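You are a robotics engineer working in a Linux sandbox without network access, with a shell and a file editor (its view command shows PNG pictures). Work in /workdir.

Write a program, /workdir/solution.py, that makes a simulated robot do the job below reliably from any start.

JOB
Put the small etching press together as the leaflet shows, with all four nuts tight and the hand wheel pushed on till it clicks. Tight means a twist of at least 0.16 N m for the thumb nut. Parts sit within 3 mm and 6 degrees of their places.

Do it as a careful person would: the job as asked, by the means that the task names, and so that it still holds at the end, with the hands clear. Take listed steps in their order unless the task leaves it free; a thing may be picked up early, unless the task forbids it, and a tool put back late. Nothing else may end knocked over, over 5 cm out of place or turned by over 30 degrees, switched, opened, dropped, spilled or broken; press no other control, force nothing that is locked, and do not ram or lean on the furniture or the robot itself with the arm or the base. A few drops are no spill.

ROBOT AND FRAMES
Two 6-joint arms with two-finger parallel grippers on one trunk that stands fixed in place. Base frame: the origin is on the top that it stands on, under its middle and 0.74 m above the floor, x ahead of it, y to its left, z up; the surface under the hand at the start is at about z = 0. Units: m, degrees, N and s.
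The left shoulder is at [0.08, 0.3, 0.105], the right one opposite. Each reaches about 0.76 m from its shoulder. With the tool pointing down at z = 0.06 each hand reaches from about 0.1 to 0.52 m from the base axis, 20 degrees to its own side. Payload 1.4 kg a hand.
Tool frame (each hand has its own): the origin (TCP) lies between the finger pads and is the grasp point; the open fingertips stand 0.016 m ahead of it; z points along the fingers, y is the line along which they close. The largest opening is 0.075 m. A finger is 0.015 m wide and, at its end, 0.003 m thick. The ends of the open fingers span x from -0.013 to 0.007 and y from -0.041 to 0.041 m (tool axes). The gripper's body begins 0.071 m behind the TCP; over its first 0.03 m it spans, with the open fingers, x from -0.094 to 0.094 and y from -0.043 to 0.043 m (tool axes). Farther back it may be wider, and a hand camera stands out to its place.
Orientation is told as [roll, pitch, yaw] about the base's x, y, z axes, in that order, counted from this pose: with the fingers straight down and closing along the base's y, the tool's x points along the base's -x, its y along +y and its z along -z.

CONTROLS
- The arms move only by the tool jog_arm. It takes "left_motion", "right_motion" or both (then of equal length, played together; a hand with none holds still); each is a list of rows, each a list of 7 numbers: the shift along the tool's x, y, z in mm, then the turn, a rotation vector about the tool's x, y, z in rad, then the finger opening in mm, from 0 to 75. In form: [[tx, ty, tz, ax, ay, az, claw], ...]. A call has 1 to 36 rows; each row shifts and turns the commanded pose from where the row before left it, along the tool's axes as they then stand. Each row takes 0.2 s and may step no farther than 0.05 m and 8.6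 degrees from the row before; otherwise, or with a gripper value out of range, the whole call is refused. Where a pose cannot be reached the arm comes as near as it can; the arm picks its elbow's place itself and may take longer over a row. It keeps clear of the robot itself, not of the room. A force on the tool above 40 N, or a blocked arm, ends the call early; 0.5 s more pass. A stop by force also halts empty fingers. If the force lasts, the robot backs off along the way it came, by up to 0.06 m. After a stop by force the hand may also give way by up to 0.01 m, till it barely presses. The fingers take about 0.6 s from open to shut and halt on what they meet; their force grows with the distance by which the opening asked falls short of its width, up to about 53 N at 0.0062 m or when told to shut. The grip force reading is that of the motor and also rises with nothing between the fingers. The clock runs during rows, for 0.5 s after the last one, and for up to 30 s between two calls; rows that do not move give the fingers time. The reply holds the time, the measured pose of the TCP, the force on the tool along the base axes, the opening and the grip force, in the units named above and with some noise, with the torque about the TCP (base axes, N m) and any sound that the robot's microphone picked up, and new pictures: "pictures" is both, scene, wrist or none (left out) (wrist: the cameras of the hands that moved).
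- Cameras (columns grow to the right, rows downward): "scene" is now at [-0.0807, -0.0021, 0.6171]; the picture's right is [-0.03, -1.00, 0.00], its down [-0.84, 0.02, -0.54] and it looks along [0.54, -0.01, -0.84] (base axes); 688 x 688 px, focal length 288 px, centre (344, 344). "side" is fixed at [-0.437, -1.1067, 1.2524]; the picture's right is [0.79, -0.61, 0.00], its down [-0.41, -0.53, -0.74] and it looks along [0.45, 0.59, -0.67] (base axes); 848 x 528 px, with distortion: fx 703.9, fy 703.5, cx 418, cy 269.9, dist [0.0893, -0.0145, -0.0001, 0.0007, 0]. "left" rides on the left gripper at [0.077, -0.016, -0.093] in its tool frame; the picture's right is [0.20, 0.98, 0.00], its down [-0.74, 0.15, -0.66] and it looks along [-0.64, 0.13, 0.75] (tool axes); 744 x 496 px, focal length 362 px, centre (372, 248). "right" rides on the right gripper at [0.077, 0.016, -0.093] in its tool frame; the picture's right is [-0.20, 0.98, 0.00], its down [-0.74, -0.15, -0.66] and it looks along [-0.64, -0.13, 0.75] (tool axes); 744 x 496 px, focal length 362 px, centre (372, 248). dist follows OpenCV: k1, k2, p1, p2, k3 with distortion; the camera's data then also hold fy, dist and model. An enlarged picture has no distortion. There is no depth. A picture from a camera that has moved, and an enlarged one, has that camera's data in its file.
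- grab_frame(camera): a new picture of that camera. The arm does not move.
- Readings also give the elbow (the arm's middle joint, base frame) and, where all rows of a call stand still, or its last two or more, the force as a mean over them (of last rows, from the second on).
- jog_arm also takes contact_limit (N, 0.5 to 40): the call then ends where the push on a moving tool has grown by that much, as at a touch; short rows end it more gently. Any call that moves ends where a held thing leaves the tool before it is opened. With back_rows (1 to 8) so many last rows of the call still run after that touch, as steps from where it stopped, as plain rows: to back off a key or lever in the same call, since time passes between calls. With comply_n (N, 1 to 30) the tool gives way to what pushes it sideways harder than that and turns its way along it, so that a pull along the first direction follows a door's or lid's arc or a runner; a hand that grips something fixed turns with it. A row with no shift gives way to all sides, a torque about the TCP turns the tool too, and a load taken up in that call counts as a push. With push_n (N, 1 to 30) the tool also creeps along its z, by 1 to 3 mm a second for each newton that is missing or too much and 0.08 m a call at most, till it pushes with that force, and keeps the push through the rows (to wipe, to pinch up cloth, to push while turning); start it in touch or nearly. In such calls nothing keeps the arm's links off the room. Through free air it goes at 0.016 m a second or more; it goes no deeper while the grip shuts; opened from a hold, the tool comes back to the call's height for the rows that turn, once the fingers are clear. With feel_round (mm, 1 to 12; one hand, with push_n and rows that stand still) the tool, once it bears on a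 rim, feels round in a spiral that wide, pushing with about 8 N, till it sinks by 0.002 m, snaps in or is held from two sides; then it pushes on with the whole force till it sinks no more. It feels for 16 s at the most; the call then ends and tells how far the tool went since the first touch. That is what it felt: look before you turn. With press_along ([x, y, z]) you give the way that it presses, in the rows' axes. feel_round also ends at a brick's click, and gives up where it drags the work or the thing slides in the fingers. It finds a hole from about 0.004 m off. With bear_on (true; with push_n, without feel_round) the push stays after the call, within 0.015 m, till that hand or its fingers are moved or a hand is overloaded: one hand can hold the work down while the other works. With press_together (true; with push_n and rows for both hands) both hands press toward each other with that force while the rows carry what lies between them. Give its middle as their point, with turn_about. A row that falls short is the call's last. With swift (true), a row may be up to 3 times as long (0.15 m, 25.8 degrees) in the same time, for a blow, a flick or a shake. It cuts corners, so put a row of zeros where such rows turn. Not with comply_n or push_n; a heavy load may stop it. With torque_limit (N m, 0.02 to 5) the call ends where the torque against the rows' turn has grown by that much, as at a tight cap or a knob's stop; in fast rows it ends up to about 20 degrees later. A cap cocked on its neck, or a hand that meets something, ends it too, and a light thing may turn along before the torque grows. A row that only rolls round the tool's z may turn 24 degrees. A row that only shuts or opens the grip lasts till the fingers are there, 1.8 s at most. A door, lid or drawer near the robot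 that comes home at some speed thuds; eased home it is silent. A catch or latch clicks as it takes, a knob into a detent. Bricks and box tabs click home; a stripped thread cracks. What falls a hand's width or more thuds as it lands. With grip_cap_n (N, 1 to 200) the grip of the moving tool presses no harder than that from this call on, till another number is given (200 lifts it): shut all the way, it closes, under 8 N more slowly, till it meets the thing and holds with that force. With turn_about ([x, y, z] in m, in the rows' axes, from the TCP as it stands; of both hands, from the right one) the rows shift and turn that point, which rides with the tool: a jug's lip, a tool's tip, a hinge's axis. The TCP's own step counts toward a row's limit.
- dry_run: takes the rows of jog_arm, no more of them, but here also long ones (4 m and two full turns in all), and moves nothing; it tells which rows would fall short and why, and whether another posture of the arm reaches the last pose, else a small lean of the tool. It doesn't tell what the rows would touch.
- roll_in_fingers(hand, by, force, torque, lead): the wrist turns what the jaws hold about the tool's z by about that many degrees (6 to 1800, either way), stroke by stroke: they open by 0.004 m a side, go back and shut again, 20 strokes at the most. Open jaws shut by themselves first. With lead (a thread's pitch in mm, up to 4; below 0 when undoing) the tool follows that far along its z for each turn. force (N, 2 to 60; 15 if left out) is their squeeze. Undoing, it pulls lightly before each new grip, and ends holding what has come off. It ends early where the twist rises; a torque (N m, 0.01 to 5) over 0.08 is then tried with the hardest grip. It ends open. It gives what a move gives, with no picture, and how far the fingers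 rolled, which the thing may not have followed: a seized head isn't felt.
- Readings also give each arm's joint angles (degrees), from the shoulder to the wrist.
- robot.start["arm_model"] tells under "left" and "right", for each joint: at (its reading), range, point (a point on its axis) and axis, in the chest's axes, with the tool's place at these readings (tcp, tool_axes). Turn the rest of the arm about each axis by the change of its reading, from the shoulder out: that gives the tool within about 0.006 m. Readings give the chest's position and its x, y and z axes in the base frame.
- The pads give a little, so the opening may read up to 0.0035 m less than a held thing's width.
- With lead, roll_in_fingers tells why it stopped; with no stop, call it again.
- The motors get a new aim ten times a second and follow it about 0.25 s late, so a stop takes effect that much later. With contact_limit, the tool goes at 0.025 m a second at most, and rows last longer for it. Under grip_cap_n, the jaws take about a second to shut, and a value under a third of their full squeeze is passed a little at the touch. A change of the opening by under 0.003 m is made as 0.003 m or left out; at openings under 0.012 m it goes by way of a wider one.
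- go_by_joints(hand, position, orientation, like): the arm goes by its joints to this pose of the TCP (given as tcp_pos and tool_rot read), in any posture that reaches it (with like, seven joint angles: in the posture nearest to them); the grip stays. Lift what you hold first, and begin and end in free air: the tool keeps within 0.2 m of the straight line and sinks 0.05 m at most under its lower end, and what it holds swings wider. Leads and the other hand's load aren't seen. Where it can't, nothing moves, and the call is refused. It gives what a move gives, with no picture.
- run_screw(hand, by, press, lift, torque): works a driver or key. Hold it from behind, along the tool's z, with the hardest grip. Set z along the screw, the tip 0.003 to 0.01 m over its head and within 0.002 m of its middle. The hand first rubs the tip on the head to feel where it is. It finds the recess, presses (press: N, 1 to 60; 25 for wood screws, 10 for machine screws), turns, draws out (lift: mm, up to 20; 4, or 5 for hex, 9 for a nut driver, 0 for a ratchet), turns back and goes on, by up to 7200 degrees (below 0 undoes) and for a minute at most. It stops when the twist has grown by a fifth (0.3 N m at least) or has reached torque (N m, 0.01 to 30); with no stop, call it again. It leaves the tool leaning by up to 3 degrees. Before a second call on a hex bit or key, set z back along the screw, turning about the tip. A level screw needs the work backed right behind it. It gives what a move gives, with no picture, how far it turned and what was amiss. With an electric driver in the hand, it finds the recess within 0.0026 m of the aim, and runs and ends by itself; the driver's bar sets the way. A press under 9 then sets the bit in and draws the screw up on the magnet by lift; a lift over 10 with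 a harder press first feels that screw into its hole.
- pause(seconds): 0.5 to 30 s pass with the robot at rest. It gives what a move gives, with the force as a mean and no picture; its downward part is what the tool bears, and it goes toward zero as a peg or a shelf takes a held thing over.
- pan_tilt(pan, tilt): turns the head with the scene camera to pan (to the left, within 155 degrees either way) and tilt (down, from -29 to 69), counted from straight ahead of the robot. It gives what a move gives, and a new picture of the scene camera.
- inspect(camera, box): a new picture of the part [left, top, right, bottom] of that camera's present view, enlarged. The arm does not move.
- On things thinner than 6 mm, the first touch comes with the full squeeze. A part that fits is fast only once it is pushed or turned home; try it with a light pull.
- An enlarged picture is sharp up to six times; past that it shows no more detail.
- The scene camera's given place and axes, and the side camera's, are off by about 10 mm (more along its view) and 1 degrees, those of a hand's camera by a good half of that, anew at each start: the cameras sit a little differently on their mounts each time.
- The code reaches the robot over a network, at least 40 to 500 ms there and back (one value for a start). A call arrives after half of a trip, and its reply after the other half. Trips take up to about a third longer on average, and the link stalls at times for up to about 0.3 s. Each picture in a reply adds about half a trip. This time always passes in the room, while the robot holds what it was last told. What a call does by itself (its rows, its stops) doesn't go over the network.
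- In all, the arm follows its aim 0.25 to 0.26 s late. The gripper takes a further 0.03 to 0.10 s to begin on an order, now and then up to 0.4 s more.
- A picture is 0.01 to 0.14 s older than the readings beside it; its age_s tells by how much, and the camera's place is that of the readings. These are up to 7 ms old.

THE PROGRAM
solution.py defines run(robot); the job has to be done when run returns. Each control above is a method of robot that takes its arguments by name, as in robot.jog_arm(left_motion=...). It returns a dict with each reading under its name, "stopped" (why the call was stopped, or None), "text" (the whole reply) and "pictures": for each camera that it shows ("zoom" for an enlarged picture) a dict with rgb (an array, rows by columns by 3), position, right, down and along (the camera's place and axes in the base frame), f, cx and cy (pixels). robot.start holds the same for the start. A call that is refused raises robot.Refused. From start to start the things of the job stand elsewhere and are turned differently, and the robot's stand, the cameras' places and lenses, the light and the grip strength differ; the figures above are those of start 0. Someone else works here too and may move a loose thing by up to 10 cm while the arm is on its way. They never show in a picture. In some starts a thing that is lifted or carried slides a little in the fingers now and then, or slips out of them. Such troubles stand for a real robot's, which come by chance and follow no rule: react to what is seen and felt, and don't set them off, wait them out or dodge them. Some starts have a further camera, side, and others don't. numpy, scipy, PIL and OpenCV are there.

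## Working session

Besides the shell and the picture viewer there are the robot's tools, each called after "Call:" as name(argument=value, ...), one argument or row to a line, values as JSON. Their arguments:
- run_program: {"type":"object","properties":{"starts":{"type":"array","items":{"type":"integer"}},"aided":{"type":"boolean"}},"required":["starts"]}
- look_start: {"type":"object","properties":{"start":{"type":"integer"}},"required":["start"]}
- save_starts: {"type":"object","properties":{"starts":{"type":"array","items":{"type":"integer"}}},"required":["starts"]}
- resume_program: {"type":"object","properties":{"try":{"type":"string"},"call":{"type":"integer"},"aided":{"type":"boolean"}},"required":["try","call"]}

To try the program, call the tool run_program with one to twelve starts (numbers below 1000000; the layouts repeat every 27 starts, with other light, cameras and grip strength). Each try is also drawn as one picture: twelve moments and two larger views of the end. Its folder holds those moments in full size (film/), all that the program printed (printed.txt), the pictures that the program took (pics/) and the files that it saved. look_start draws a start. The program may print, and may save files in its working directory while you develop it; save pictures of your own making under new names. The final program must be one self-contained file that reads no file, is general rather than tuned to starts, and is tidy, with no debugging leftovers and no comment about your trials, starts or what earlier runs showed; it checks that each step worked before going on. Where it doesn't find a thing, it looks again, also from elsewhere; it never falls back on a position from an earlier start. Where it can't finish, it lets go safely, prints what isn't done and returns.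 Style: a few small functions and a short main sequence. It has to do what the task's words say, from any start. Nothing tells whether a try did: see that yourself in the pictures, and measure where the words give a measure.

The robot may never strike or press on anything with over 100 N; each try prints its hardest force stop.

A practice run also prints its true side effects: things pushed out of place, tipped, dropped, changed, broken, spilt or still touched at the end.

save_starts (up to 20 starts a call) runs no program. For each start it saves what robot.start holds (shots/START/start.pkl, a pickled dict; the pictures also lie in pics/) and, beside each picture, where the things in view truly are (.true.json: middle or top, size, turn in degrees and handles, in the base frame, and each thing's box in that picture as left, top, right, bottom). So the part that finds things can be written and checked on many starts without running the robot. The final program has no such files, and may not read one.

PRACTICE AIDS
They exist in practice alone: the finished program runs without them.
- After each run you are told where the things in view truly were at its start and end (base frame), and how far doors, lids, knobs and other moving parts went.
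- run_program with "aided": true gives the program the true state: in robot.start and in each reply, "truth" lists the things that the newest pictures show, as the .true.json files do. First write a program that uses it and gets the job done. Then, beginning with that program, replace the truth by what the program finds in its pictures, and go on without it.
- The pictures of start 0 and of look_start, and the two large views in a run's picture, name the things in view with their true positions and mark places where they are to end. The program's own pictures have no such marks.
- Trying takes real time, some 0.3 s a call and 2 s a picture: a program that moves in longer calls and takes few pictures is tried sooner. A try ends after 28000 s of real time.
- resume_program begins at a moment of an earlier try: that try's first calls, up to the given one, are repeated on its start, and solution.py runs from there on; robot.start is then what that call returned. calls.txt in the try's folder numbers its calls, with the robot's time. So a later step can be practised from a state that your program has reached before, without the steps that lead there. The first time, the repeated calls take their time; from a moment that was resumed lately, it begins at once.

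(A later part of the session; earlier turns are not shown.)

```bash
cd /workdir/dev; cat p_3arm.py p_4find.py
```

```text
# ---------------------------------------------------------------- arms

HIGH = .14  # the tool clears the frame at this height
JOINTS = [0, 1, 3, 4, 5, 6]
FRICTION = np.array([.69, 1.32, 1.13, 1.18, 1.33, .9]) * DEG  # how far the command leads a moving joint
PLAY = np.array([.21, .06, .05, .06, .19, .09]) * DEG  # how far its reading leads it
RUN_UP = np.array([.9, .8, 1, -1, 1.7, 1.2]) * DEG  # a shorter move sticks and jumps
STIFFNESS = np.array([75, 80, 80, 10, 10, 6])  # N m per radian


def ease(count):
    return .5 - .5 * np.cos(np.linspace(0, np.pi, count + 1)[1:])


class Arm:
    """One arm. Joint angles count as the motors do; poses are the true ones, as far as they are known."""

    def __init__(self, robot, side):
        self.robot, self.side = robot, side
        model, chest = robot.start['arm_model'][side], np.array(robot.start['chest position'])
        self.home = np.radians(model['at'])[JOINTS]
        self.low, self.high = (np.radians(model['range'])[JOINTS] + (2.5 * DEG, -2.5 * DEG)).T
        self.points, self.axes = np.array(model['point'])[JOINTS] + chest, np.array(model['axis'])[JOINTS]
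        self.tool = pose(Rotation.from_matrix(np.transpose(model['tool_axes'])).as_matrix(), model['tcp'] + chest)
        self.errors, self.sightings, self.frame, self.held = np.zeros(9), [], None, np.eye(4)
        self.command, self.bias, self.claw, self.adrift = self.home, np.zeros(6), 75, False
        self.read(robot.start)
        self.command = self.aim = self.q
        self.mount = inv(self.chain(self.q)[0]) @ camera_pose(robot.start['pictures'][side])

    def chain(self, q):
        """The tool's pose by the motors, and its Jacobian."""
        at, axes, points = np.eye(4), [], []
        for turn, axis, point in zip(rot(self.axes * (q - self.home)[:, None]), self.axes, self.points):
            axes.append(at[:3, :3] @ axis)
            points.append(apply(at, point))
            at = at @ pose(turn, point - turn @ point)
        at = at @ self.tool
        return at, np.vstack([np.cross(axes, at[:3, 3] - points).T, np.transpose(axes)])

    def solve(self, goal, q, low=-np.inf, high=np.inf):
        """Joint angles for a pose; at a joint's end the tool leans rather than miss the place."""
        weight = np.array([1, 1, 1, .03, .03, .03])
        for _ in range(40):
            at, jacobian = self.chain(q)
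            miss, jacobian, free = weight * gap(at, goal), jacobian * weight[:, None], np.ones(6, bool)
            for _ in range(2):
                used = jacobian * free
                step = np.linalg.solve(used.T @ used + 1e-7 * np.eye(6), used.T @ miss)
                free &= ~((q >= high) & (step > 0) | (q <= low) & (step < 0))
            q = np.clip(q + step * .3 / max(.3, np.abs(step).max()), low, high)
            if np.abs(step).max() < 1e-5:
                break
        return q

    def place(self, q, errors=None):
        errors = self.errors if errors is None else errors
        return shift(*errors[6:]) @ self.chain(q + errors[:6])[0]

    def joints(self, goal, near=None):
        offset = self.errors[:6]
        near = self.posture(goal) if near is None else near
        return self.solve(shift(*-self.errors[6:]) @ goal, near + offset, self.low + offset, self.high + offset) - offset

    def reaches(self, goal):
        return norm(gap(self.place(self.joints(goal)), goal) / (.002, .002, .002, .04, .04, .04)) < 1

    def strain(self, goal):
        """How awkward a pose is: a rolled wrist counts a little, joints at their ends count a lot."""
        q = self.joints(goal)
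        ends = np.maximum(6 * DEG - np.minimum(q - self.low, self.high - q), 0).sum()
        return .1 * q[5] ** 2 + 5 * ends + 30 * norm(gap(self.place(q), goal) * (10, 10, 10, 1, 1, 1))

    def posture(self, goal):
        """Rough joint angles for a pose, with the elbow up."""
        out = goal[:3, 3] - .1 * goal[:3, 2] - self.points[0]
        bearing, heading = np.arctan2(out[1], out[0]), np.arctan2(-goal[0, 1], goal[1, 1])
        roll = wrap((heading - bearing) / DEG) * DEG
        return np.array([bearing * np.sign(self.axes[0, 2]), .2, 1.6, 1.2, np.pi / 2, -roll * np.sign(self.axes[0, 2])])

    @property
    def pose(self):
        return self.place(self.q)

    def read(self, reply):
        turn = Rotation.from_euler('xyz', reply[self.side + '_tool_rot'], degrees=True).as_matrix()
        at = pose(turn, reply[self.side + '_tcp_pos']) @ spin('y', 180)
        q = self.solve(at, np.radians(reply[self.side + '_joint angles'])[JOINTS])
        self.q = q - PLAY * np.clip((self.command - q - self.bias) / (FRICTION - PLAY), -1, 1)
        self.width, self.reply = reply[self.side + '_width'] / MM, reply

    def learn(self, frame):
        """Fit the joints' offsets so that the frame, seen from many postures, stands upright and in one place."""
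        in_tool = inv(self.pose) @ frame
        self.sightings = [s for s in self.sightings if np.abs(s[0] - self.q).max() > 4 * DEG][-11:] + [(self.q, in_tool)]

        def misses(errors):
            seen = np.array([gap(upright(frame), self.place(q, errors) @ at) for q, at in self.sightings])
            seen -= seen.mean(0) * (1, 1, 0, 0, 0, 1)
            return np.r_[np.ravel(seen / (MM, MM, MM, .005, .005, .012)), errors / (.01, .01, .01, .04, .04, .05, .008, .008, .004)]
        self.errors = least_squares(misses, self.errors, loss='soft_l1', x_scale=.01, max_nfev=8).x
        return self.pose @ in_tool

    def rows(self, commands):
        """Rows for jog_arm that pass through these commanded joint angles, and the angles of each row."""
        steps = [self.command]
        for command in commands:
            change = gap(self.chain(steps[-1])[0], self.chain(command)[0])
            count = int(max(norm(change[:3]) / .04, norm(change[3:]) / .135)) + 1
            steps += list(np.linspace(steps[-1], command, count + 1)[1:])
        return self.moves(steps), steps[1:]

    def moves(self, steps):
        poses = [self.chain(q)[0] for q in steps]
        moves = [untwist(inv(a) @ b) / (MM, MM, MM, 1, 1, 1) for a, b in zip(poses, poses[1:])]
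        return [[*move.tolist(), float(self.claw)] for move in moves]

    def clears(self, goals):
        """Whether the arm can go through these poses without meeting the robot itself."""
        angles = [self.joints(goal) for goal in goals]
        rows = self.moves([*np.linspace(self.command, angles[0], 13), *angles[1:]])
        return 'fall short' not in self.robot.dry_run(**{self.side + '_motion': rows})['text']

    def send(self, commands, **options):
        rows, steps = self.rows(commands)
        for k in range(0, len(rows), 36):
            reply = self.robot.jog_arm(**{self.side + '_motion': rows[k:k + 36]}, **options)
            self.command = steps[k:k + 36][-1]
            self.read(reply)
            if reply['stopped'] or 'out of reach' in reply['text']:
                self.lose_track()
                raise Trouble(f"the {self.side} arm was stopped ({reply['stopped'] or 'out of reach'})")

    def lose_track(self):
        self.command, self.bias, self.adrift = self.q, np.zeros(6), True

    def reset(self):
        """In free air: make sure of the command, which the robot changes by itself at a stop or a release."""
        if self.adrift:
            at, self.adrift = self.chain(self.command)[0] @ spin('y', 180), False
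            with contextlib.suppress(self.robot.Refused):
                self.read(self.robot.go_by_joints(
                    hand=self.side, position=at[:3, 3].tolist(), like=self.reply[self.side + '_joint angles'],
                    orientation=Rotation.from_matrix(at[:3, :3]).as_euler('xyz', degrees=True).tolist()))

    def follow(self, path, free=True, **options):
        """Move through these joint angles, each joint led by its friction and its load."""
        start, commands = self.q, []
        lead, way, anchor = np.clip(self.command - start - self.bias, -.6 * FRICTION, .6 * FRICTION), np.zeros(6), start
        idle = np.abs(np.array(path) - start).max(0) < .2 * DEG
        for q in path:
            moves = (np.abs(q - anchor) > .03 * DEG) & ~idle
            way, anchor = np.where(moves, np.sign(q - anchor), way), np.where(moves, q, anchor)
            lead = np.where(moves, way * FRICTION, lead)
            commands.append(np.clip(anchor + self.bias + lead, self.low - 2 * DEG, self.high + 2 * DEG))
        self.send(commands, **options)
        went = free & (np.abs(np.array(path) - path[-1]).max(0) > .7 * DEG)
        self.bias = self.bias + went * np.clip(.6 * (self.command - self.q - lead - self.bias), -.7 * DEG, .7 * DEG)
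        self.aim = np.where(idle, self.aim, self.command - lead - self.bias)

    def line(self, goal, step=.01, free=True):
        start, path = self.pose, [self.q]
        change = gap(start, goal)
        for share in ease(int(max(norm(change[:3]) / step, norm(change[3:]) / step / 7)) + 3):
            path.append(self.joints(between(start, goal, share), path[-1]))
        self.follow(path[1:], free)

    def miss(self, goal):
        """Where the held thing is, seen from its goal."""
        return untwist(inv(goal) @ self.pose @ self.held)

    def run_up(self, q, run):
        """Come to these angles from one side, so that the friction is the same each time."""
        count = int(np.abs(q - run - self.q).max() / .03) + 3
        self.follow([self.q + (q - run - self.q) * share for share in ease(count)] + list(np.linspace(q - run, q, 7)[1:]))

    def approach(self, goal):
        q = self.joints(goal @ inv(self.held), self.q)
        run = np.linalg.solve(self.chain(q)[1], np.r_[goal[:3, 2] * -.006, 0, 0, 0])
        self.run_up(q, np.where(np.abs(run) > .5 * DEG, np.sign(run) * np.maximum(np.abs(run), np.abs(RUN_UP)), RUN_UP))

    def nudge(self, goal):
        """Make good the held thing's sideways miss with the wrist alone."""
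        at, jacobian = self.chain(self.q + self.errors[:6])
        speeds = jacobian[:3] + np.cross(jacobian[3:].T, at[:3, :3] @ self.held[:3, 3]).T
        slopes = np.vstack([goal[:3, :2].T @ speeds, goal[:3, 2] @ jacobian[3:]])
        change = np.r_[0, 0, 0, np.linalg.solve(slopes[:, 3:], -self.miss(goal)[[0, 1, 5]])]
        moves = np.abs(change) > np.array([1, 1, 1, .08, .08, .4]) * DEG
        self.run_up(np.where(moves, self.aim + .6 * change, self.q), RUN_UP * moves)

    def steer(self, look, within, tries=14):
        """Bring the held thing to the goal that look() finds in each new picture, that closely across its z."""
        for _ in range(tries):
            goal = look()
            miss = self.miss(goal)
            note('STEER', fmt(miss))
            if max(norm(miss[:2]), abs(miss[2]), norm(miss[3:5]) * .07) > max(2.5 * MM, within):
                self.approach(goal)
            elif norm(miss[[0, 1, 5]] * (1, 1, .025)) > within:
                self.nudge(goal)
            else:
                return goal
        return look()

    def dip(self, depth):
        """Go down by the shoulder alone, which is straight down at the height of the studs."""
        change = np.eye(6)[1] * -depth / self.chain(self.q)[1][2, 1]
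        self.follow(np.linspace(self.q, self.q + change, 7)[1:], False)

    def slide(self, goal, height, step=.002, free=False):
        """Take the held thing straight to a height over its goal."""
        self.line(goal @ shift(z=height) @ inv(self.held), step, free)

    def lower(self, goal):
        """Take the held thing toward its goal until it bears on something; gives the height that is left."""
        while True:
            height = self.miss(goal)[2]
            step = np.clip(height + .004, .004, .01)
            self.slide(goal, height - step)
            left = self.miss(goal)[2]
            note('LOWER', fmt(self.miss(goal)))
            if height - left < .3 * step or left < -.002:
                return left

    def swing(self, goal):
        change = self.joints(goal) - self.q
        count = int(np.abs(change / (.07, .07, .07, .1, .1, .12)).max()) + 4
        self.follow([self.q + change * share for share in ease(count)])

    def travel(self, goal, height):
        """Go up to a height, over, and down to the goal."""
        def raised(at):
            return shift(z=max(0, height - at[2, 3])) @ at
        if self.pose[2, 3] < height - .01:
            self.line(raised(self.pose), .02)
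        self.reset()
        self.swing(raised(goal))
        if goal[2, 3] < height - MM:
            self.line(goal, .02)

    def drag(self, goals):
        """Take a load along: the command leads by more and more, until the joints keep up."""
        last = self.q
        for goal in goals + goals[-1:] * 8:
            if norm(gap(self.pose, goals[-1]) / (.007, .007, 1, 1, 1, .04)) < 1:
                return
            lead, last = self.command - last + .7 * (last - self.q), self.joints(goal, self.q)
            self.send([np.clip(last + np.clip(lead, -.25, .25), self.low, self.high)])

    def park(self, outward=85):
        bearing = outward if self.side == 'left' else -outward
        self.travel(flat(*self.points[0, :2], 0, bearing) @ pinch(.26, 0, .135, 0), HIGH)

    def relax(self):
        """Take the push out of the command."""
        self.bias = np.zeros(6)
        for _ in range(2):
            self.send(np.linspace(self.command, self.q, 3)[1:])

    def grip(self, opening, force=200):
        self.claw, self.adrift = opening, self.adrift or self.claw == 0
        with contextlib.suppress(Trouble):
            self.send([self.command], grip_cap_n=force)

    def view(self, blockers=()):
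        picture = self.robot.grab_frame(camera=self.side)['pictures'][self.side]
        return View(picture, self.pose @ self.mount, [(finger_shape(round(self.width)), self.pose), *blockers])

    def find_fingers(self):
        """Measure where the camera sits on the hand."""
        view = self.view()
        view.blockers = []
        seen, score = match(view, finger_shape(round(self.width, 1)), self.pose, freedom(self.pose, view.pose, 5, .5), 800)
        if score > .8:
            self.mount = inv(seen) @ view.pose
        return score > .8


# ---------------------------------------------------------------- finding things

# Against the table's: log of red to green, of blue to green and of brightness; then how far each strays.
COLOURS = {
    'table': (0, 0, -.15, .08, .06, .25), 'shade': (.2, -.1, -1.8, .2, .16, .5), 'brown': (.3, -.09, -.85, .13, .09, .4),
    'blue': (-.49, .41, -1.25, .22, .15, .6), 'grey': (-.06, .12, -1.1, .1, .08, .7),
    'green': (-.24, 0, -1, .1, .1, .45), 'white': (-.07, .13, .3, .08, .07, .2),
    'brass': (.15, -.6, -.5, .15, .25, .8), 'red': (.78, .06, -.55, .3, .12, .6),
}
LOOKS = {  # the sets of colours that it may show, the height at which it lies, and the height of its middle
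    'frame': (['blue', 'blue green white'], 0, .02), 'tray': (['brown shade green white brass red'], 0, .01),
    'bed plate': (['green'], .013, .016), 'felt': (['white'], .013, .015), 'hand wheel': (['red'], .003, .025),
    'bearing bar': (['brass'], .016, .022), 'lower roller': (['grey', 'grey white table'], .019, .019),
    'thumb nut': (['grey', 'grey shade'], .002, .011),
}
TABLE = np.dstack(np.meshgrid(np.arange(.62, 0, -MM), np.arange(.64, -.68, -MM), 0, indexing='ij'))


def leaning(at):
    """The ways in which a round part may lean on a tray's rim."""
    return [at @ spin('z', turn) @ shift(z=.003) @ spin('x', 26) @ spin('z', -turn) for turn in range(0, 360, 60)]


class Overhead(View):
    """Pictures taken from one place, redrawn as one that looks straight down, and sorted by colour."""

    def __init__(self, views):
        eye, rgb = views[0].pose[:3, 3], np.zeros(TABLE.shape, np.uint8)
        for view in views:
            cv2.remap(view.rgb, np.float32(view.pixels(TABLE)), None, cv2.INTER_LINEAR, rgb, cv2.BORDER_TRANSPARENT)
        cy, cx, _ = (TABLE[0, 0] - eye) / MM + .5
        super().__init__(dict(rgb=rgb, f=eye[2] / MM, cx=cx, cy=cy), flat(*eye, -90) @ spin('x', 180))
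        red, green, blue = np.log(self.smooth[::2, ::2] + 3).transpose(2, 0, 1)
        tint, self.open = np.dstack([red - green, blue - green, (red + green + blue) / 3]), rgb[::2, ::2].max(2)
        shown = tint[self.open > 0]
        tint -= np.median(shown[shown[:, 2] > np.quantile(shown[:, 2], .6)], 0)
        costs = [(((tint - c[:3]) / c[3:]) ** 2 / 2 + np.log(c[3:])).sum(2) for c in COLOURS.values()]
        self.colours = np.array(list(COLOURS))[np.argmin(costs, 0)]

    def cells(self, points):
        return tuple(np.clip(np.int32(self.pixels(points) / 2 + .5)[..., ::-1], 0, np.subtract(self.open.shape, 1)).T)

    def cover(self, points):
        """Look for nothing more where these points appear."""
        cv2.fillConvexPoly(self.open, cv2.convexHull(np.int32(self.pixels(points) / 2 + .5)), 0)

    def sunk(self, seen, height):
        """A pose set upright and moved along the line of sight to a height."""
        eye = self.pose[:3, 3]
        return flat(*eye + (seen[:3, 3] - eye) * (eye[2] - height) / (eye[2] - seen[2, 3]), yaw_of(seen))

    def blobs(self, name, count):
        """Poses at which a thing's footprint covers its colour and its surroundings do not, and how well."""
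        (colours, height, middle), corners, merits = LOOKS[name], SHAPES[name].corners, []
        size, eye = int(norm(corners[:, :2], axis=1).max() / .002) + 6, self.pose[:3, 3]
        patches = [np.float32(np.isin(self.colours, some.split())) for some in colours]
        for yaw in range(0, 180, 10):
            inside = np.zeros((2 * size + 1,) * 2, np.float32)
            outline = size - apply(spin('z', yaw), corners)[:, 1::-1] / .002
            cv2.fillConvexPoly(inside, cv2.convexHull(np.int32(outline.round())), 1)
            ring = cv2.dilate(inside, np.ones((9, 9))) - inside
            merits.append(np.max([cv2.filter2D(patch, -1, inside / inside.sum() - ring / ring.sum()) for patch in patches], 0))
        places = eye + (TABLE[::2, ::2] - eye) * (1 - middle / eye[2])
        merit = np.max(merits, 0) * (self.open > 0) * (np.abs(places[..., :2] - (.31, 0)) < (.23, .62)).all(2)
        for _ in range(count):
            cell = np.unravel_index(merit.argmax(), merit.shape)
            if merit[cell] > .15:
                yield flat(*places[cell][:2], height, 10 * np.argmax([m[cell] for m in merits])), merit[cell]
            merit[norm(places - places[cell], axis=2) < size * .0015] = 0

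    def fit(self, shape, guess, spread=1, lean=0):
        ways = np.vstack([freedom(guess, guess, (4 * spread, 4 * spread, 0), (lean, lean, 4 * spread)),
                          freedom(guess, shift(*self.pose[:3, 3]), (0, 0, 10), 0)])
        return match(self, shape, guess, ways, 200 * spread ** 2)

    def trays(self):
        fits = [self.fit(SHAPES['tray'], guess, 2) for guess, _ in self.blobs('tray', 3)]
        return [self.sunk(seen, 0) for seen, score in fits if score > .55]

    def find(self, name, count):
        """The likeliest poses of a kind of part, by colour and edges together."""
        shape, nut, fits, found = SHAPES[name], name == 'thumb nut', [], []
        for guess, merit in self.blobs(name, count and count + 4):
            seen, score = self.fit(shape, guess)
            if score < {'thumb nut': .8, 'hand wheel': .6}.get(name, 0):
                seen, score = best([(seen, score + .05)] + [self.fit(shape, at, 1, 5) for at in leaning(guess)])
            fits.append((seen, merit + score))
        for seen, merit in sorted(fits, key=lambda fit: -fit[1]):
            if merit > (1.4 if nut else 1.2) and len(found) < count and self.open[self.cells(apply(seen, shape.corners.mean(0)))]:
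                self.cover(apply(seen, shape.corners))
                found.append(self.sunk(seen, LOOKS[name][1]))
        return found

    def parts(self, names):
        """The poses of these parts by their names. The top roller is told by its brass collar."""
        kinds = [name.replace('top', 'lower') for name in names]
        found = {name: self.find(name, kinds.count(name)) for name in LOOKS if name not in ('frame', 'tray')}
        collar = MM * np.array(box(range(-8, 9, 2), range(48, 58, 2), (5,)))
        rollers, found['lower roller'], found['top roller'] = found['lower roller'], [], []
        for at in rollers:
            at, brass = best((end, (self.colours[self.cells(apply(end, collar))] == 'brass').sum()) for end in (at, at @ spin('z', 180)))
            found['top roller' if brass > 3 else 'lower roller'].append(at)
        return found


def label_side(view, frame):
    """How much more of the yellow WHEEL SIDE label lies on the blue base toward the frame's +y than toward its -y."""
    points = MM * np.array(box(range(-20, 21, 2), (50.5, -50.5), (6.8,)))
    points = points[~SHAPES['frame'].hides(apply(inv(frame), view.pose[:3, 3]), points)]
    cells = np.int32(view.pixels(apply(frame, points)).round())
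    shown = ((cells >= 0) & (cells < view.size)).all(1)
    red, _, blue = view.smooth[cells[shown, 1], cells[shown, 0]].T
    return np.sign(red - blue) @ np.sign(points[shown, 1])


def head_view(robot, arms):
    """The table in three enlarged pictures of the head's camera, without the shoulders."""
    scene, tiles = View(robot.pan_tilt(pan=0, tilt=57)['pictures']['scene']), []
    for y in (.38, -.02, -.42):
        half = .4 * scene.f
        middle = np.clip(scene.pixels(np.array([.27, y, 0])), half, scene.size - half)
        tiles.append(robot.inspect(camera='scene', box=np.int32([*middle - half, *middle + half]).tolist()))
    table = Overhead([View(tile['pictures']['zoom']) for tile in tiles])
    for arm in arms:
        table.cover(MM * drum([(45, 0), (45, 150)]) + arm.points[0] * (1, 1, 0))
    return table
```

```bash
cd /workdir/dev; cat p_5job.py p_6part.py
```

```text
# ---------------------------------------------------------------- what is known of the table

class Job:
    """The frame with what is mounted on it, and the loose things."""

    def __init__(self, robot, parts):
        self.robot, self.todo = robot, list(parts)
        self.left, self.right = self.arms = Arm(robot, 'left'), Arm(robot, 'right')
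        self.frame, self.built, self.trays, self.loose = None, SHAPES['frame'], [], {}
        self.drift = np.eye(4)  # from where the head sees things to where the hands find them
        self.busy, self.brought, self.tried = None, None, []

    def use(self, arm):
        """Get the other arm out of the way."""
        if self.busy not in (None, arm):
            self.busy.park()
        self.busy = arm
        return arm

    def see_frame(self, arm, view, spread=1.):
        """The frame's pose in a picture of this arm, which also teaches the arm its errors."""
        guess = self.frame if arm.frame is None else arm.frame
        ways = np.vstack([freedom(guess, guess, (8, 8, 0), (0, 0, 3)), freedom(guess, view.pose, 3, 1.5)]) * spread
        seen, score = match(view, self.built, guess, ways, int(400 * spread ** 2) + 100)
        if score < .5:
            if spread > 3:
                raise Trouble('the frame is not where it was')
            self.frame_moved(guess)
            return self.see_frame(arm, view, 3.5)
        arm.frame = arm.learn(seen)
        view.move(arm.pose @ arm.mount)
        self.frame = upright(arm.frame)
        return arm.frame

    def frame_moved(self, to):
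        self.frame = upright(to)
        for arm in self.arms:
            arm.frame, arm.sightings = None, []

    def posts(self, with_frame=True):
        """What stands about, as rows of x, y, radius and height: tray rims, loose things, the pole, the shoulders."""
        rim = [(x * .125, y * .123, 0) for t in np.linspace(-1, 1, 40) for x, y in ((t, 1), (t, -1), (1, t), (-1, t))]
        posts = [(*place[:2], .003, .02) for tray in self.trays for place in apply(tray, rim)]
        posts += [(.03, 0, .05, 1), (.08, .3, .08, 1), (.08, -.3, .08, 1)]
        for name, places in self.loose.items():
            posts += [(*at[:2, 3], .012 if name == 'thumb nut' else .028, at[2, 3] + .032) for at in places]
        for x, y, _ in box(np.linspace(-.08, .08, 9), (-.035, 0, .035), (0,)) * with_frame:
            posts.append((*apply(self.frame, (x, y, 0))[:2], .022, .11 if abs(x) < .03 else .055))
        return np.array(posts)


def room(posts, points):
    """How far points are from the posts that stand as high as they."""
    apart = norm(points[:, None, :2] - posts[:, :2], axis=2) - posts[:, 2]
    return np.where(points[:, 2:] < posts[:, 3], apart, 1).min(1)


def find_frame(job, table):
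    known = [] if job.frame is None else [inv(job.drift) @ job.frame]
    guesses = known + [guess @ spin('z', turn) for guess, _ in table.blobs('frame', 2) for turn in (0, -25, 25)]
    seen, score = best(table.fit(job.built, guess, 2) for guess in guesses)
    if score < .5:
        raise Trouble('the frame is not to be seen')
    table.cover(apply(seen, job.built.corners))
    ends = (seen, seen @ spin('z', 180))
    seen = table.sunk(max(ends, key=lambda at: label_side(table, at) + 10 * guesses[0][:3, 0] @ at[:3, 0] * len(known)), 0)
    if known and norm(gap(known[0], seen) / (.045, .045, 1, 1, 1, .15)) < 1:
        job.drift = shift(*gap(seen, job.frame)[:3])
    else:
        job.frame_moved(job.drift @ seen)


def survey(job, outward=85):
    """Park the arms and find the frame, the trays and the parts that are still loose."""
    for arm in job.arms:
        arm.park(outward)
    table, job.busy = head_view(job.robot, job.arms), None
    find_frame(job, table)
    job.trays = [job.drift @ at for at in table.trays()] or job.trays
    found = table.parts([part.name for part in job.todo])
    job.loose = {name: [job.drift @ at for at in places] for name, places in found.items()}
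    note('SURVEY', fmt(untwist(job.frame)), fmt(untwist(job.drift)), len(job.trays), {k: [(a[:2, 3] * 1e3).round().tolist() for a in v] for k, v in job.loose.items() if v})


def seek(job, name):
    """Look for a part with the arms here and there, then through the hands' cameras."""
    for outward in (85, 20):
        if not job.loose[name]:
            survey(job, outward)
    for arm, outward in itertools.product(job.arms, (60, 30, 0, -30, -60)):
        if not job.loose[name]:
            job.use(arm).park(outward)
            table = Overhead([arm.view()])
            table.cover(apply(job.frame, job.built.corners))
            job.loose[name] = table.parts([part.name for part in job.todo])[name]
    if not job.loose[name]:
        raise Trouble(f'no {name} is to be seen')


# ---------------------------------------------------------------- the frame

def frame_station(job):
    """The free spot nearest to the one where both arms reach down onto the frame, wheel side to the left."""
    rim, posts = np.array(box(np.linspace(-.1, .1, 9), (-.055, 0, .055), (0,))), job.posts(False)
    spots = [shift(x, y) for x in np.arange(.195, .24, .01) for y in np.arange(-.1, .1, .005)]
    return max(spots, key=lambda at: 5 * min(room(posts, apply(at, rim)).min(), .015) - norm(at[:2, 3] - (.2, -.03)))


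def frame_route(job, station):
    """Poses of the frame on its way: to a spot with room, round, and on to the station."""
    spots = np.array(box(np.arange(.2, .3, .005), np.arange(-.12, .15, .005), (0,)))
    spot = spots[np.argmax(5 * np.minimum(room(job.posts(False), spots), .13) - norm(spots - station[:3, 3], axis=1)), :2]
    yaw, route = yaw_of(job.frame), [job.frame]
    for stop in ([flat(*spot, 0, yaw), shift(*spot)] if abs(yaw) > 20 else []) + [station]:
        start = route[-1]
        change = gap(start, stop)
        count = int(max(norm(change[:3]) / .015, norm(change[3:]) / .13)) + 1
        route += [between(start, stop, (k + 1) / count) for k in range(count)]
    return route


def best_hold(job, route):
    """The arm and the grip on an end wall that take the frame farthest along its route."""
    def progress(hold):
        arm, grip = hold
        angles = [arm.joints(at @ grip) for at in route]
        good = [arm.reaches(at @ grip) and .15 < (at @ grip)[0, 3] < .43 and abs(q[5]) < 1.85 for at, q in zip(route, angles)]
        count = (good + [False]).index(False)
        return count, -max(norm((at @ grip)[:2, 3] - arm.points[0, :2]) for at in route[:count + 1])
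    holds = [(arm, pinch(x, 0, .017, heading)) for arm in job.arms for x in (.0796, -.0796) for heading in (90, -90)]
    hold = max(holds, key=progress)
    return *hold, route[:progress(hold)[0]]


def drag_frame(job, route):
    arm, grip, route = best_hold(job, route)
    if len(route) < 2:
        raise Trouble('no arm reaches the frame')
    job.use(arm).grip(45)
    arm.travel(shift(z=.105) @ job.frame @ grip, HIGH)
    view = arm.view()
    frame = job.see_frame(arm, view, 3)
    note('LABEL', label_side(view, frame))
    if label_side(view, frame) < -8:
        return job.frame_moved(frame @ spin('z', 180))
    arm.line(shift(z=.04) @ frame @ grip)
    frame = job.see_frame(arm, arm.view())
    arm.line(frame @ grip)
    arm.grip(0)
    held = inv(frame) @ arm.pose
    try:
        if not 7 < arm.width < 13:
            raise Trouble("the frame's end wall is not in the fingers")
        arm.drag([shift(z=MM) @ at @ held for at in route[1:]])
    finally:
        arm.relax()
        arm.grip(40)
        job.frame_moved(arm.pose @ inv(held))
        arm.line(shift(z=.105) @ job.frame @ grip, .02)
    job.see_frame(arm, arm.view(), 2)


def calibrate(job, arm):
    """Look at the frame from two postures."""
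    job.use(arm).grip(75)
    for heading, lean in ((-80 if arm.side == 'left' else 80, 15), (0, 8)):
        arm.travel(job.frame @ spin('z', heading) @ pinch(.025, 0, .13, 0, lean), HIGH)
        job.see_frame(arm, arm.view(), 2)
        note('CAL', np.degrees(arm.errors[:6]).round(1), arm.errors[6:] * 1e3)


def place_frame(job):
    """Bring the frame to where both arms reach down onto it, and let them measure it there."""
    station = frame_station(job)
    for within in np.linspace(.018, .035, 7):
        miss = gap(job.frame, station)
        note('FRAME', fmt(miss), tr(robot_log, 'press frame'))
        if norm(miss[:2]) < within and abs(miss[5]) < 7 * DEG:
            calibrate(job, job.right)
            calibrate(job, job.left)
            return survey(job)
        drag_frame(job, frame_route(job, station))
    raise Trouble('the frame could not be brought within reach')


# ---------------------------------------------------------------- taking and laying in

class Part(NamedTuple):
    name: str
    side: str
    seat: np.ndarray  # in the frame
    grip: np.ndarray  # in the part
    width: float  # mm, between the fingers
    clear: float  # over the seat: where it clears the frame,
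    rim: float  # where it meets its guides,
    slack: float  # and where it may be let go
    turns: int = 2  # in how many turns about its z it looks the same
    force: float = 200
    aim: tuple = (0, 0, 0)  # mm off the seat in the frame, against the way it drifts as it goes in

    @property
    def shape(self):
        return SHAPES[self.name]


LOWER_ROLLER = Part('lower roller', 'left', shift(z=.0245), pinch(0, .0095, -.004, -90, 13), 28, .1, .066, .014)
BED = Part('bed plate', 'left', shift(z=.0385), pinch(.054, 0, -.002, 0, 8), 56, .078, .004, .002, aim=(.5, 0, 0))
FELT = Part('felt', 'right', shift(z=.0445), pinch(.047, 0, -.001, 0), 52, .07, .001, .007, force=12, aim=(-.6, .7, 0))
TOP_ROLLER = Part('top roller', 'left', shift(z=.0625), pinch(0, .002, -.004, -90, 10), 28, .064, .028, .004, 1)
BARS = [Part('bearing bar', 'right', shift(0, y, .0775), pinch(0, 0, .002, 0, 8), 16, .044, .022, .004, aim=(x, 0, 0))
        for y, x in ((.041, .7), (-.041, .2))]
NUTS = [Part('thumb nut', 'right', shift(x, y, .0875), pinch(0, 0, .0045, 0), 22.6, .032, .0125, .0085, 24)
        for y in (.041, -.041) for x in (.026, -.026)]
WHEEL = Part('hand wheel', 'left', shift(0, .0535, .0625) @ spin('x', -90) @ spin('z', -90),
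             pinch(0, 0, .0225, 0, -35) @ shift(z=.008), 56, .05, .0175, .005, 24, aim=(0, 0, 1.7))


def holds(arm, part):
    return arm.claw == 0 and abs(arm.width - part.width) < 4


def turned(part, at):
    return [at @ spin('z', 360 * k / part.turns) for k in range(part.turns)]


def see_lying(job, arm, part, at, spread):
    """A part's pose in a new picture; round parts may lean on a tray's rim."""
    def fit(guess):
        ways = np.vstack([freedom(guess, guess, (6, 6, 1.5), turns), freedom(guess, view.pose, 2, .7)])
        return match(view, part.shape, guess, ways * spread, int(300 * spread ** 2) + 100)
    view, turns = arm.view([(job.built, job.frame)]), (3, 3, 0) if part.turns > 2 else (.7, .7, 4)
    seen, score = fit(at)
    if part.turns > 2 and spread > 1 and (score < .5 or part.name == 'thumb nut'):
        seen, score = best([(seen, score + .03)] + [fit(guess) for guess in leaning(at)])
    if score < .5:
        raise Trouble(f'the {part.name} is not where it was')
    return seen


def see_held(arm, view, part):
    at = arm.pose @ arm.held
    seen, score = match(view, part.shape, at, freedom(at, arm.pose, (2, .4, 2), (.7, 4, .7)), 200)
    if score < .3:
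        raise Trouble(f'the {part.name} is not seen in the fingers')
    arm.held = inv(arm.pose) @ seen
    view.blockers.append((part.shape, seen))


def grips(job, arm, part, at, leans=(0,)):
    """The turns of a part and grips on it with their merit, best first: room for the hand in an easy posture."""
    def rate(turn, lean):
        grip = part.grip @ shift(z=.011) @ spin('y', lean) @ shift(z=-.011)
        tool = at @ turn @ grip
        failed = sum(norm(gap(tool, other) / (.03, .03, .03, .5, .5, .5)) < 1 for other in job.tried)
        space = min(room(posts, apply(tool, hand)).min(), .008)
        return turn, grip, 100 * space - arm.strain(tool) - abs(lean) / 40 - .5 * failed
    half, posts = part.width / 2 + 6, job.posts()
    hand = MM * np.array(box((-10, 6), (-half - 3, half + 3), (13,)) + box((-27, 7), (-half - 6, half + 6), (-13,)) +
                         box((-90, 0, 95), (-43, 0, 43), (-75,)))
    return sorted((rate(turn, lean) for turn in turned(part, np.eye(4)) for lean in leans), key=lambda it: -it[2])


def best_grip(job, arm, part, at):
    """The best turn and grip with which the arm stays clear of its own shoulder."""
    options = grips(job, arm, part, at, (0, -15, 15, -30, 30) if part.turns > 2 and part is not WHEEL else (0,))
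    inward = (arm.points[0] - at[:3, 3]) * (1, 1, 0)
    for margin, (turn, grip, _) in itertools.product((.012, .004), options[:60]):
        tool = shift(*inward / norm(inward) * margin) @ at @ turn @ grip
        if arm.clears([shift(z=.07) @ tool @ shift(x=.02), *(shift(z=z) @ tool for z in (.04, .02, -margin / 2))]):
            return turn, grip
    return options[0][:2]


def take(job, arm, part, at):
    """Pick a part up; leaves its pose in the tool with the arm."""
    def look():
        nonlocal seen
        seen = see_lying(job, arm, part, seen, 1)
        return seen @ shift(z=.018)
    job.use(arm).grip(min(part.width + 11, 75))
    turn, grip = best_grip(job, arm, part, at)
    job.tried.append(at @ turn @ grip)
    arm.travel(at @ turn @ shift(z=.07) @ grip @ shift(x=.02), HIGH)
    seen = see_lying(job, arm, part, at, 2.5)
    if seen[2, 2] < .98:
        turn, grip = best_grip(job, arm, part, seen)
    seen, arm.held = seen @ turn, inv(grip)
    arm.travel(seen @ shift(z=.025) @ grip, min(seen[2, 3] + .07, HIGH))
    arm.steer(look, 1.5 * MM, 5)
    for gain in (1, 1.5):
        if arm.miss(seen)[2] > MM:
            arm.line(along(seen, -gain * arm.miss(seen)[2]) @ arm.pose, .003, False)
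    note('GRASP', part.name, fmt(arm.miss(seen)))
    arm.held = shift(y=-(inv(arm.pose) @ seen)[1, 3]) @ inv(arm.pose) @ seen
    arm.grip(0, part.force)
    if not holds(arm, part):
        raise Trouble(f'the {part.name} is not in the fingers')
    job.tried.pop()
    arm.line(along(seen, .03) @ arm.pose)
    see_held(arm, arm.view(), part)
    note('HELD', fmt(gap(inv(grip), arm.held)))


def hover(job, arm, part):
    """Go over a part's seat; gives the seat, turned as it suits the arm."""
    frame = job.frame if arm.frame is None else arm.frame
    seat = min(turned(part, part.seat), key=lambda at: arm.strain(frame @ at @ shift(z=part.rim) @ inv(arm.held)))
    above = frame @ seat @ shift(z=part.clear) @ inv(arm.held)
    job.use(arm).travel(above, max(above[2, 3], .125))
    job.brought = part
    return seat


def lay_in(job, arm, part):
    """Aim the held part at its guides and feel it down them; where it lands on their rim, try again."""
    def look(height):
        view = arm.view()
        see_held(arm, view, part)
        return job.see_frame(arm, view) @ shift(*MM * np.array(part.aim)) @ seat @ shift(z=height)
    seat, near = hover(job, arm, part), part.rim + .0045
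    goal = arm.steer(lambda: look(part.clear), 3.5 * MM, 3) @ shift(z=-part.clear)
    for x, y in [(0, 0), (0, 0), (.6, 0), (-.6, 0), (0, .5), (0, -.5), (1.1, .3), (-1.1, -.3), (.6, -.5), (-.6, .5)]:
        arm.slide(goal, near + .006, .006, arm.miss(goal)[2] > near)
        goal = arm.steer(lambda: look(near) @ shift(x * MM, y * MM), .7 * MM) @ shift(z=-near)
        if part.seat[2, 3] > .07:
            arm.dip(arm.miss(goal)[2] - part.rim + .004)
        arm.lower(goal)
        miss = arm.miss(look(0))
        note('LOW', part.name, fmt(miss))
        if miss[2] < part.slack and norm(miss[:2]) < (6 if part.rim > .01 else 1.2) * MM:
            return
    raise Trouble(f'the {part.name} does not go in')


def let_go(arm, part, away):
    arm.relax()
    arm.grip(min(part.width + 12, 75))
    arm.line(away @ arm.pose, free=False)


def put_down(job, arm, part, takers=()):
    """Set a held part down in the open, where the takers (arm and part) can get at it; gives its pose."""
    def merit(spot):
        return sum(grips(job, hand, it._replace(turns=min(it.turns, 8)), spot)[0][2] for hand, it in ((arm, held), *takers))
    held = part._replace(grip=inv(arm.held))
    posts, size = job.posts(), norm(part.shape.corners[:, :2], axis=1).max()
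    spots = np.array(box(np.arange(.14, .41, .025), np.arange(-.2, .21, .025), (0,)))
    space = room(posts, spots)
    spot = max((shift(*spot) for spot in spots[space >= min(size + .025, space.max())]), key=merit)
    goal = shift(z=-part.shape.corners[:, 2].min()) @ spot @ grips(job, arm, held, spot)[0][0]
    note('PUT', fmt(untwist(goal)))
    job.use(arm).travel(shift(z=.02) @ goal @ inv(arm.held), HIGH)
    arm.lower(goal)
    at = upright(arm.pose @ arm.held, goal[2, 3])
    let_go(arm, part, shift(z=.05))
    return at


def see_seat(job, arm, part, spread=1):
    """Where the part lies in the frame, and how well it is seen there."""
    view = arm.view()
    frame = job.see_frame(arm, view)
    view.blockers.append((job.built, frame))
    seat = frame @ part.seat
    seen, score = match(view, part.shape, seat, freedom(seat, seat, (2, 2, 3), (1, 1, 2)) * spread, 400 * spread ** 2)
    return inv(frame) @ seen, score


def seated(part, at, height=.0035):
    miss = untwist(inv(part.seat) @ at)
    return norm(miss[:2]) < .0025 and abs(miss[2]) < height and norm(miss[3:]) < 4 * DEG
```

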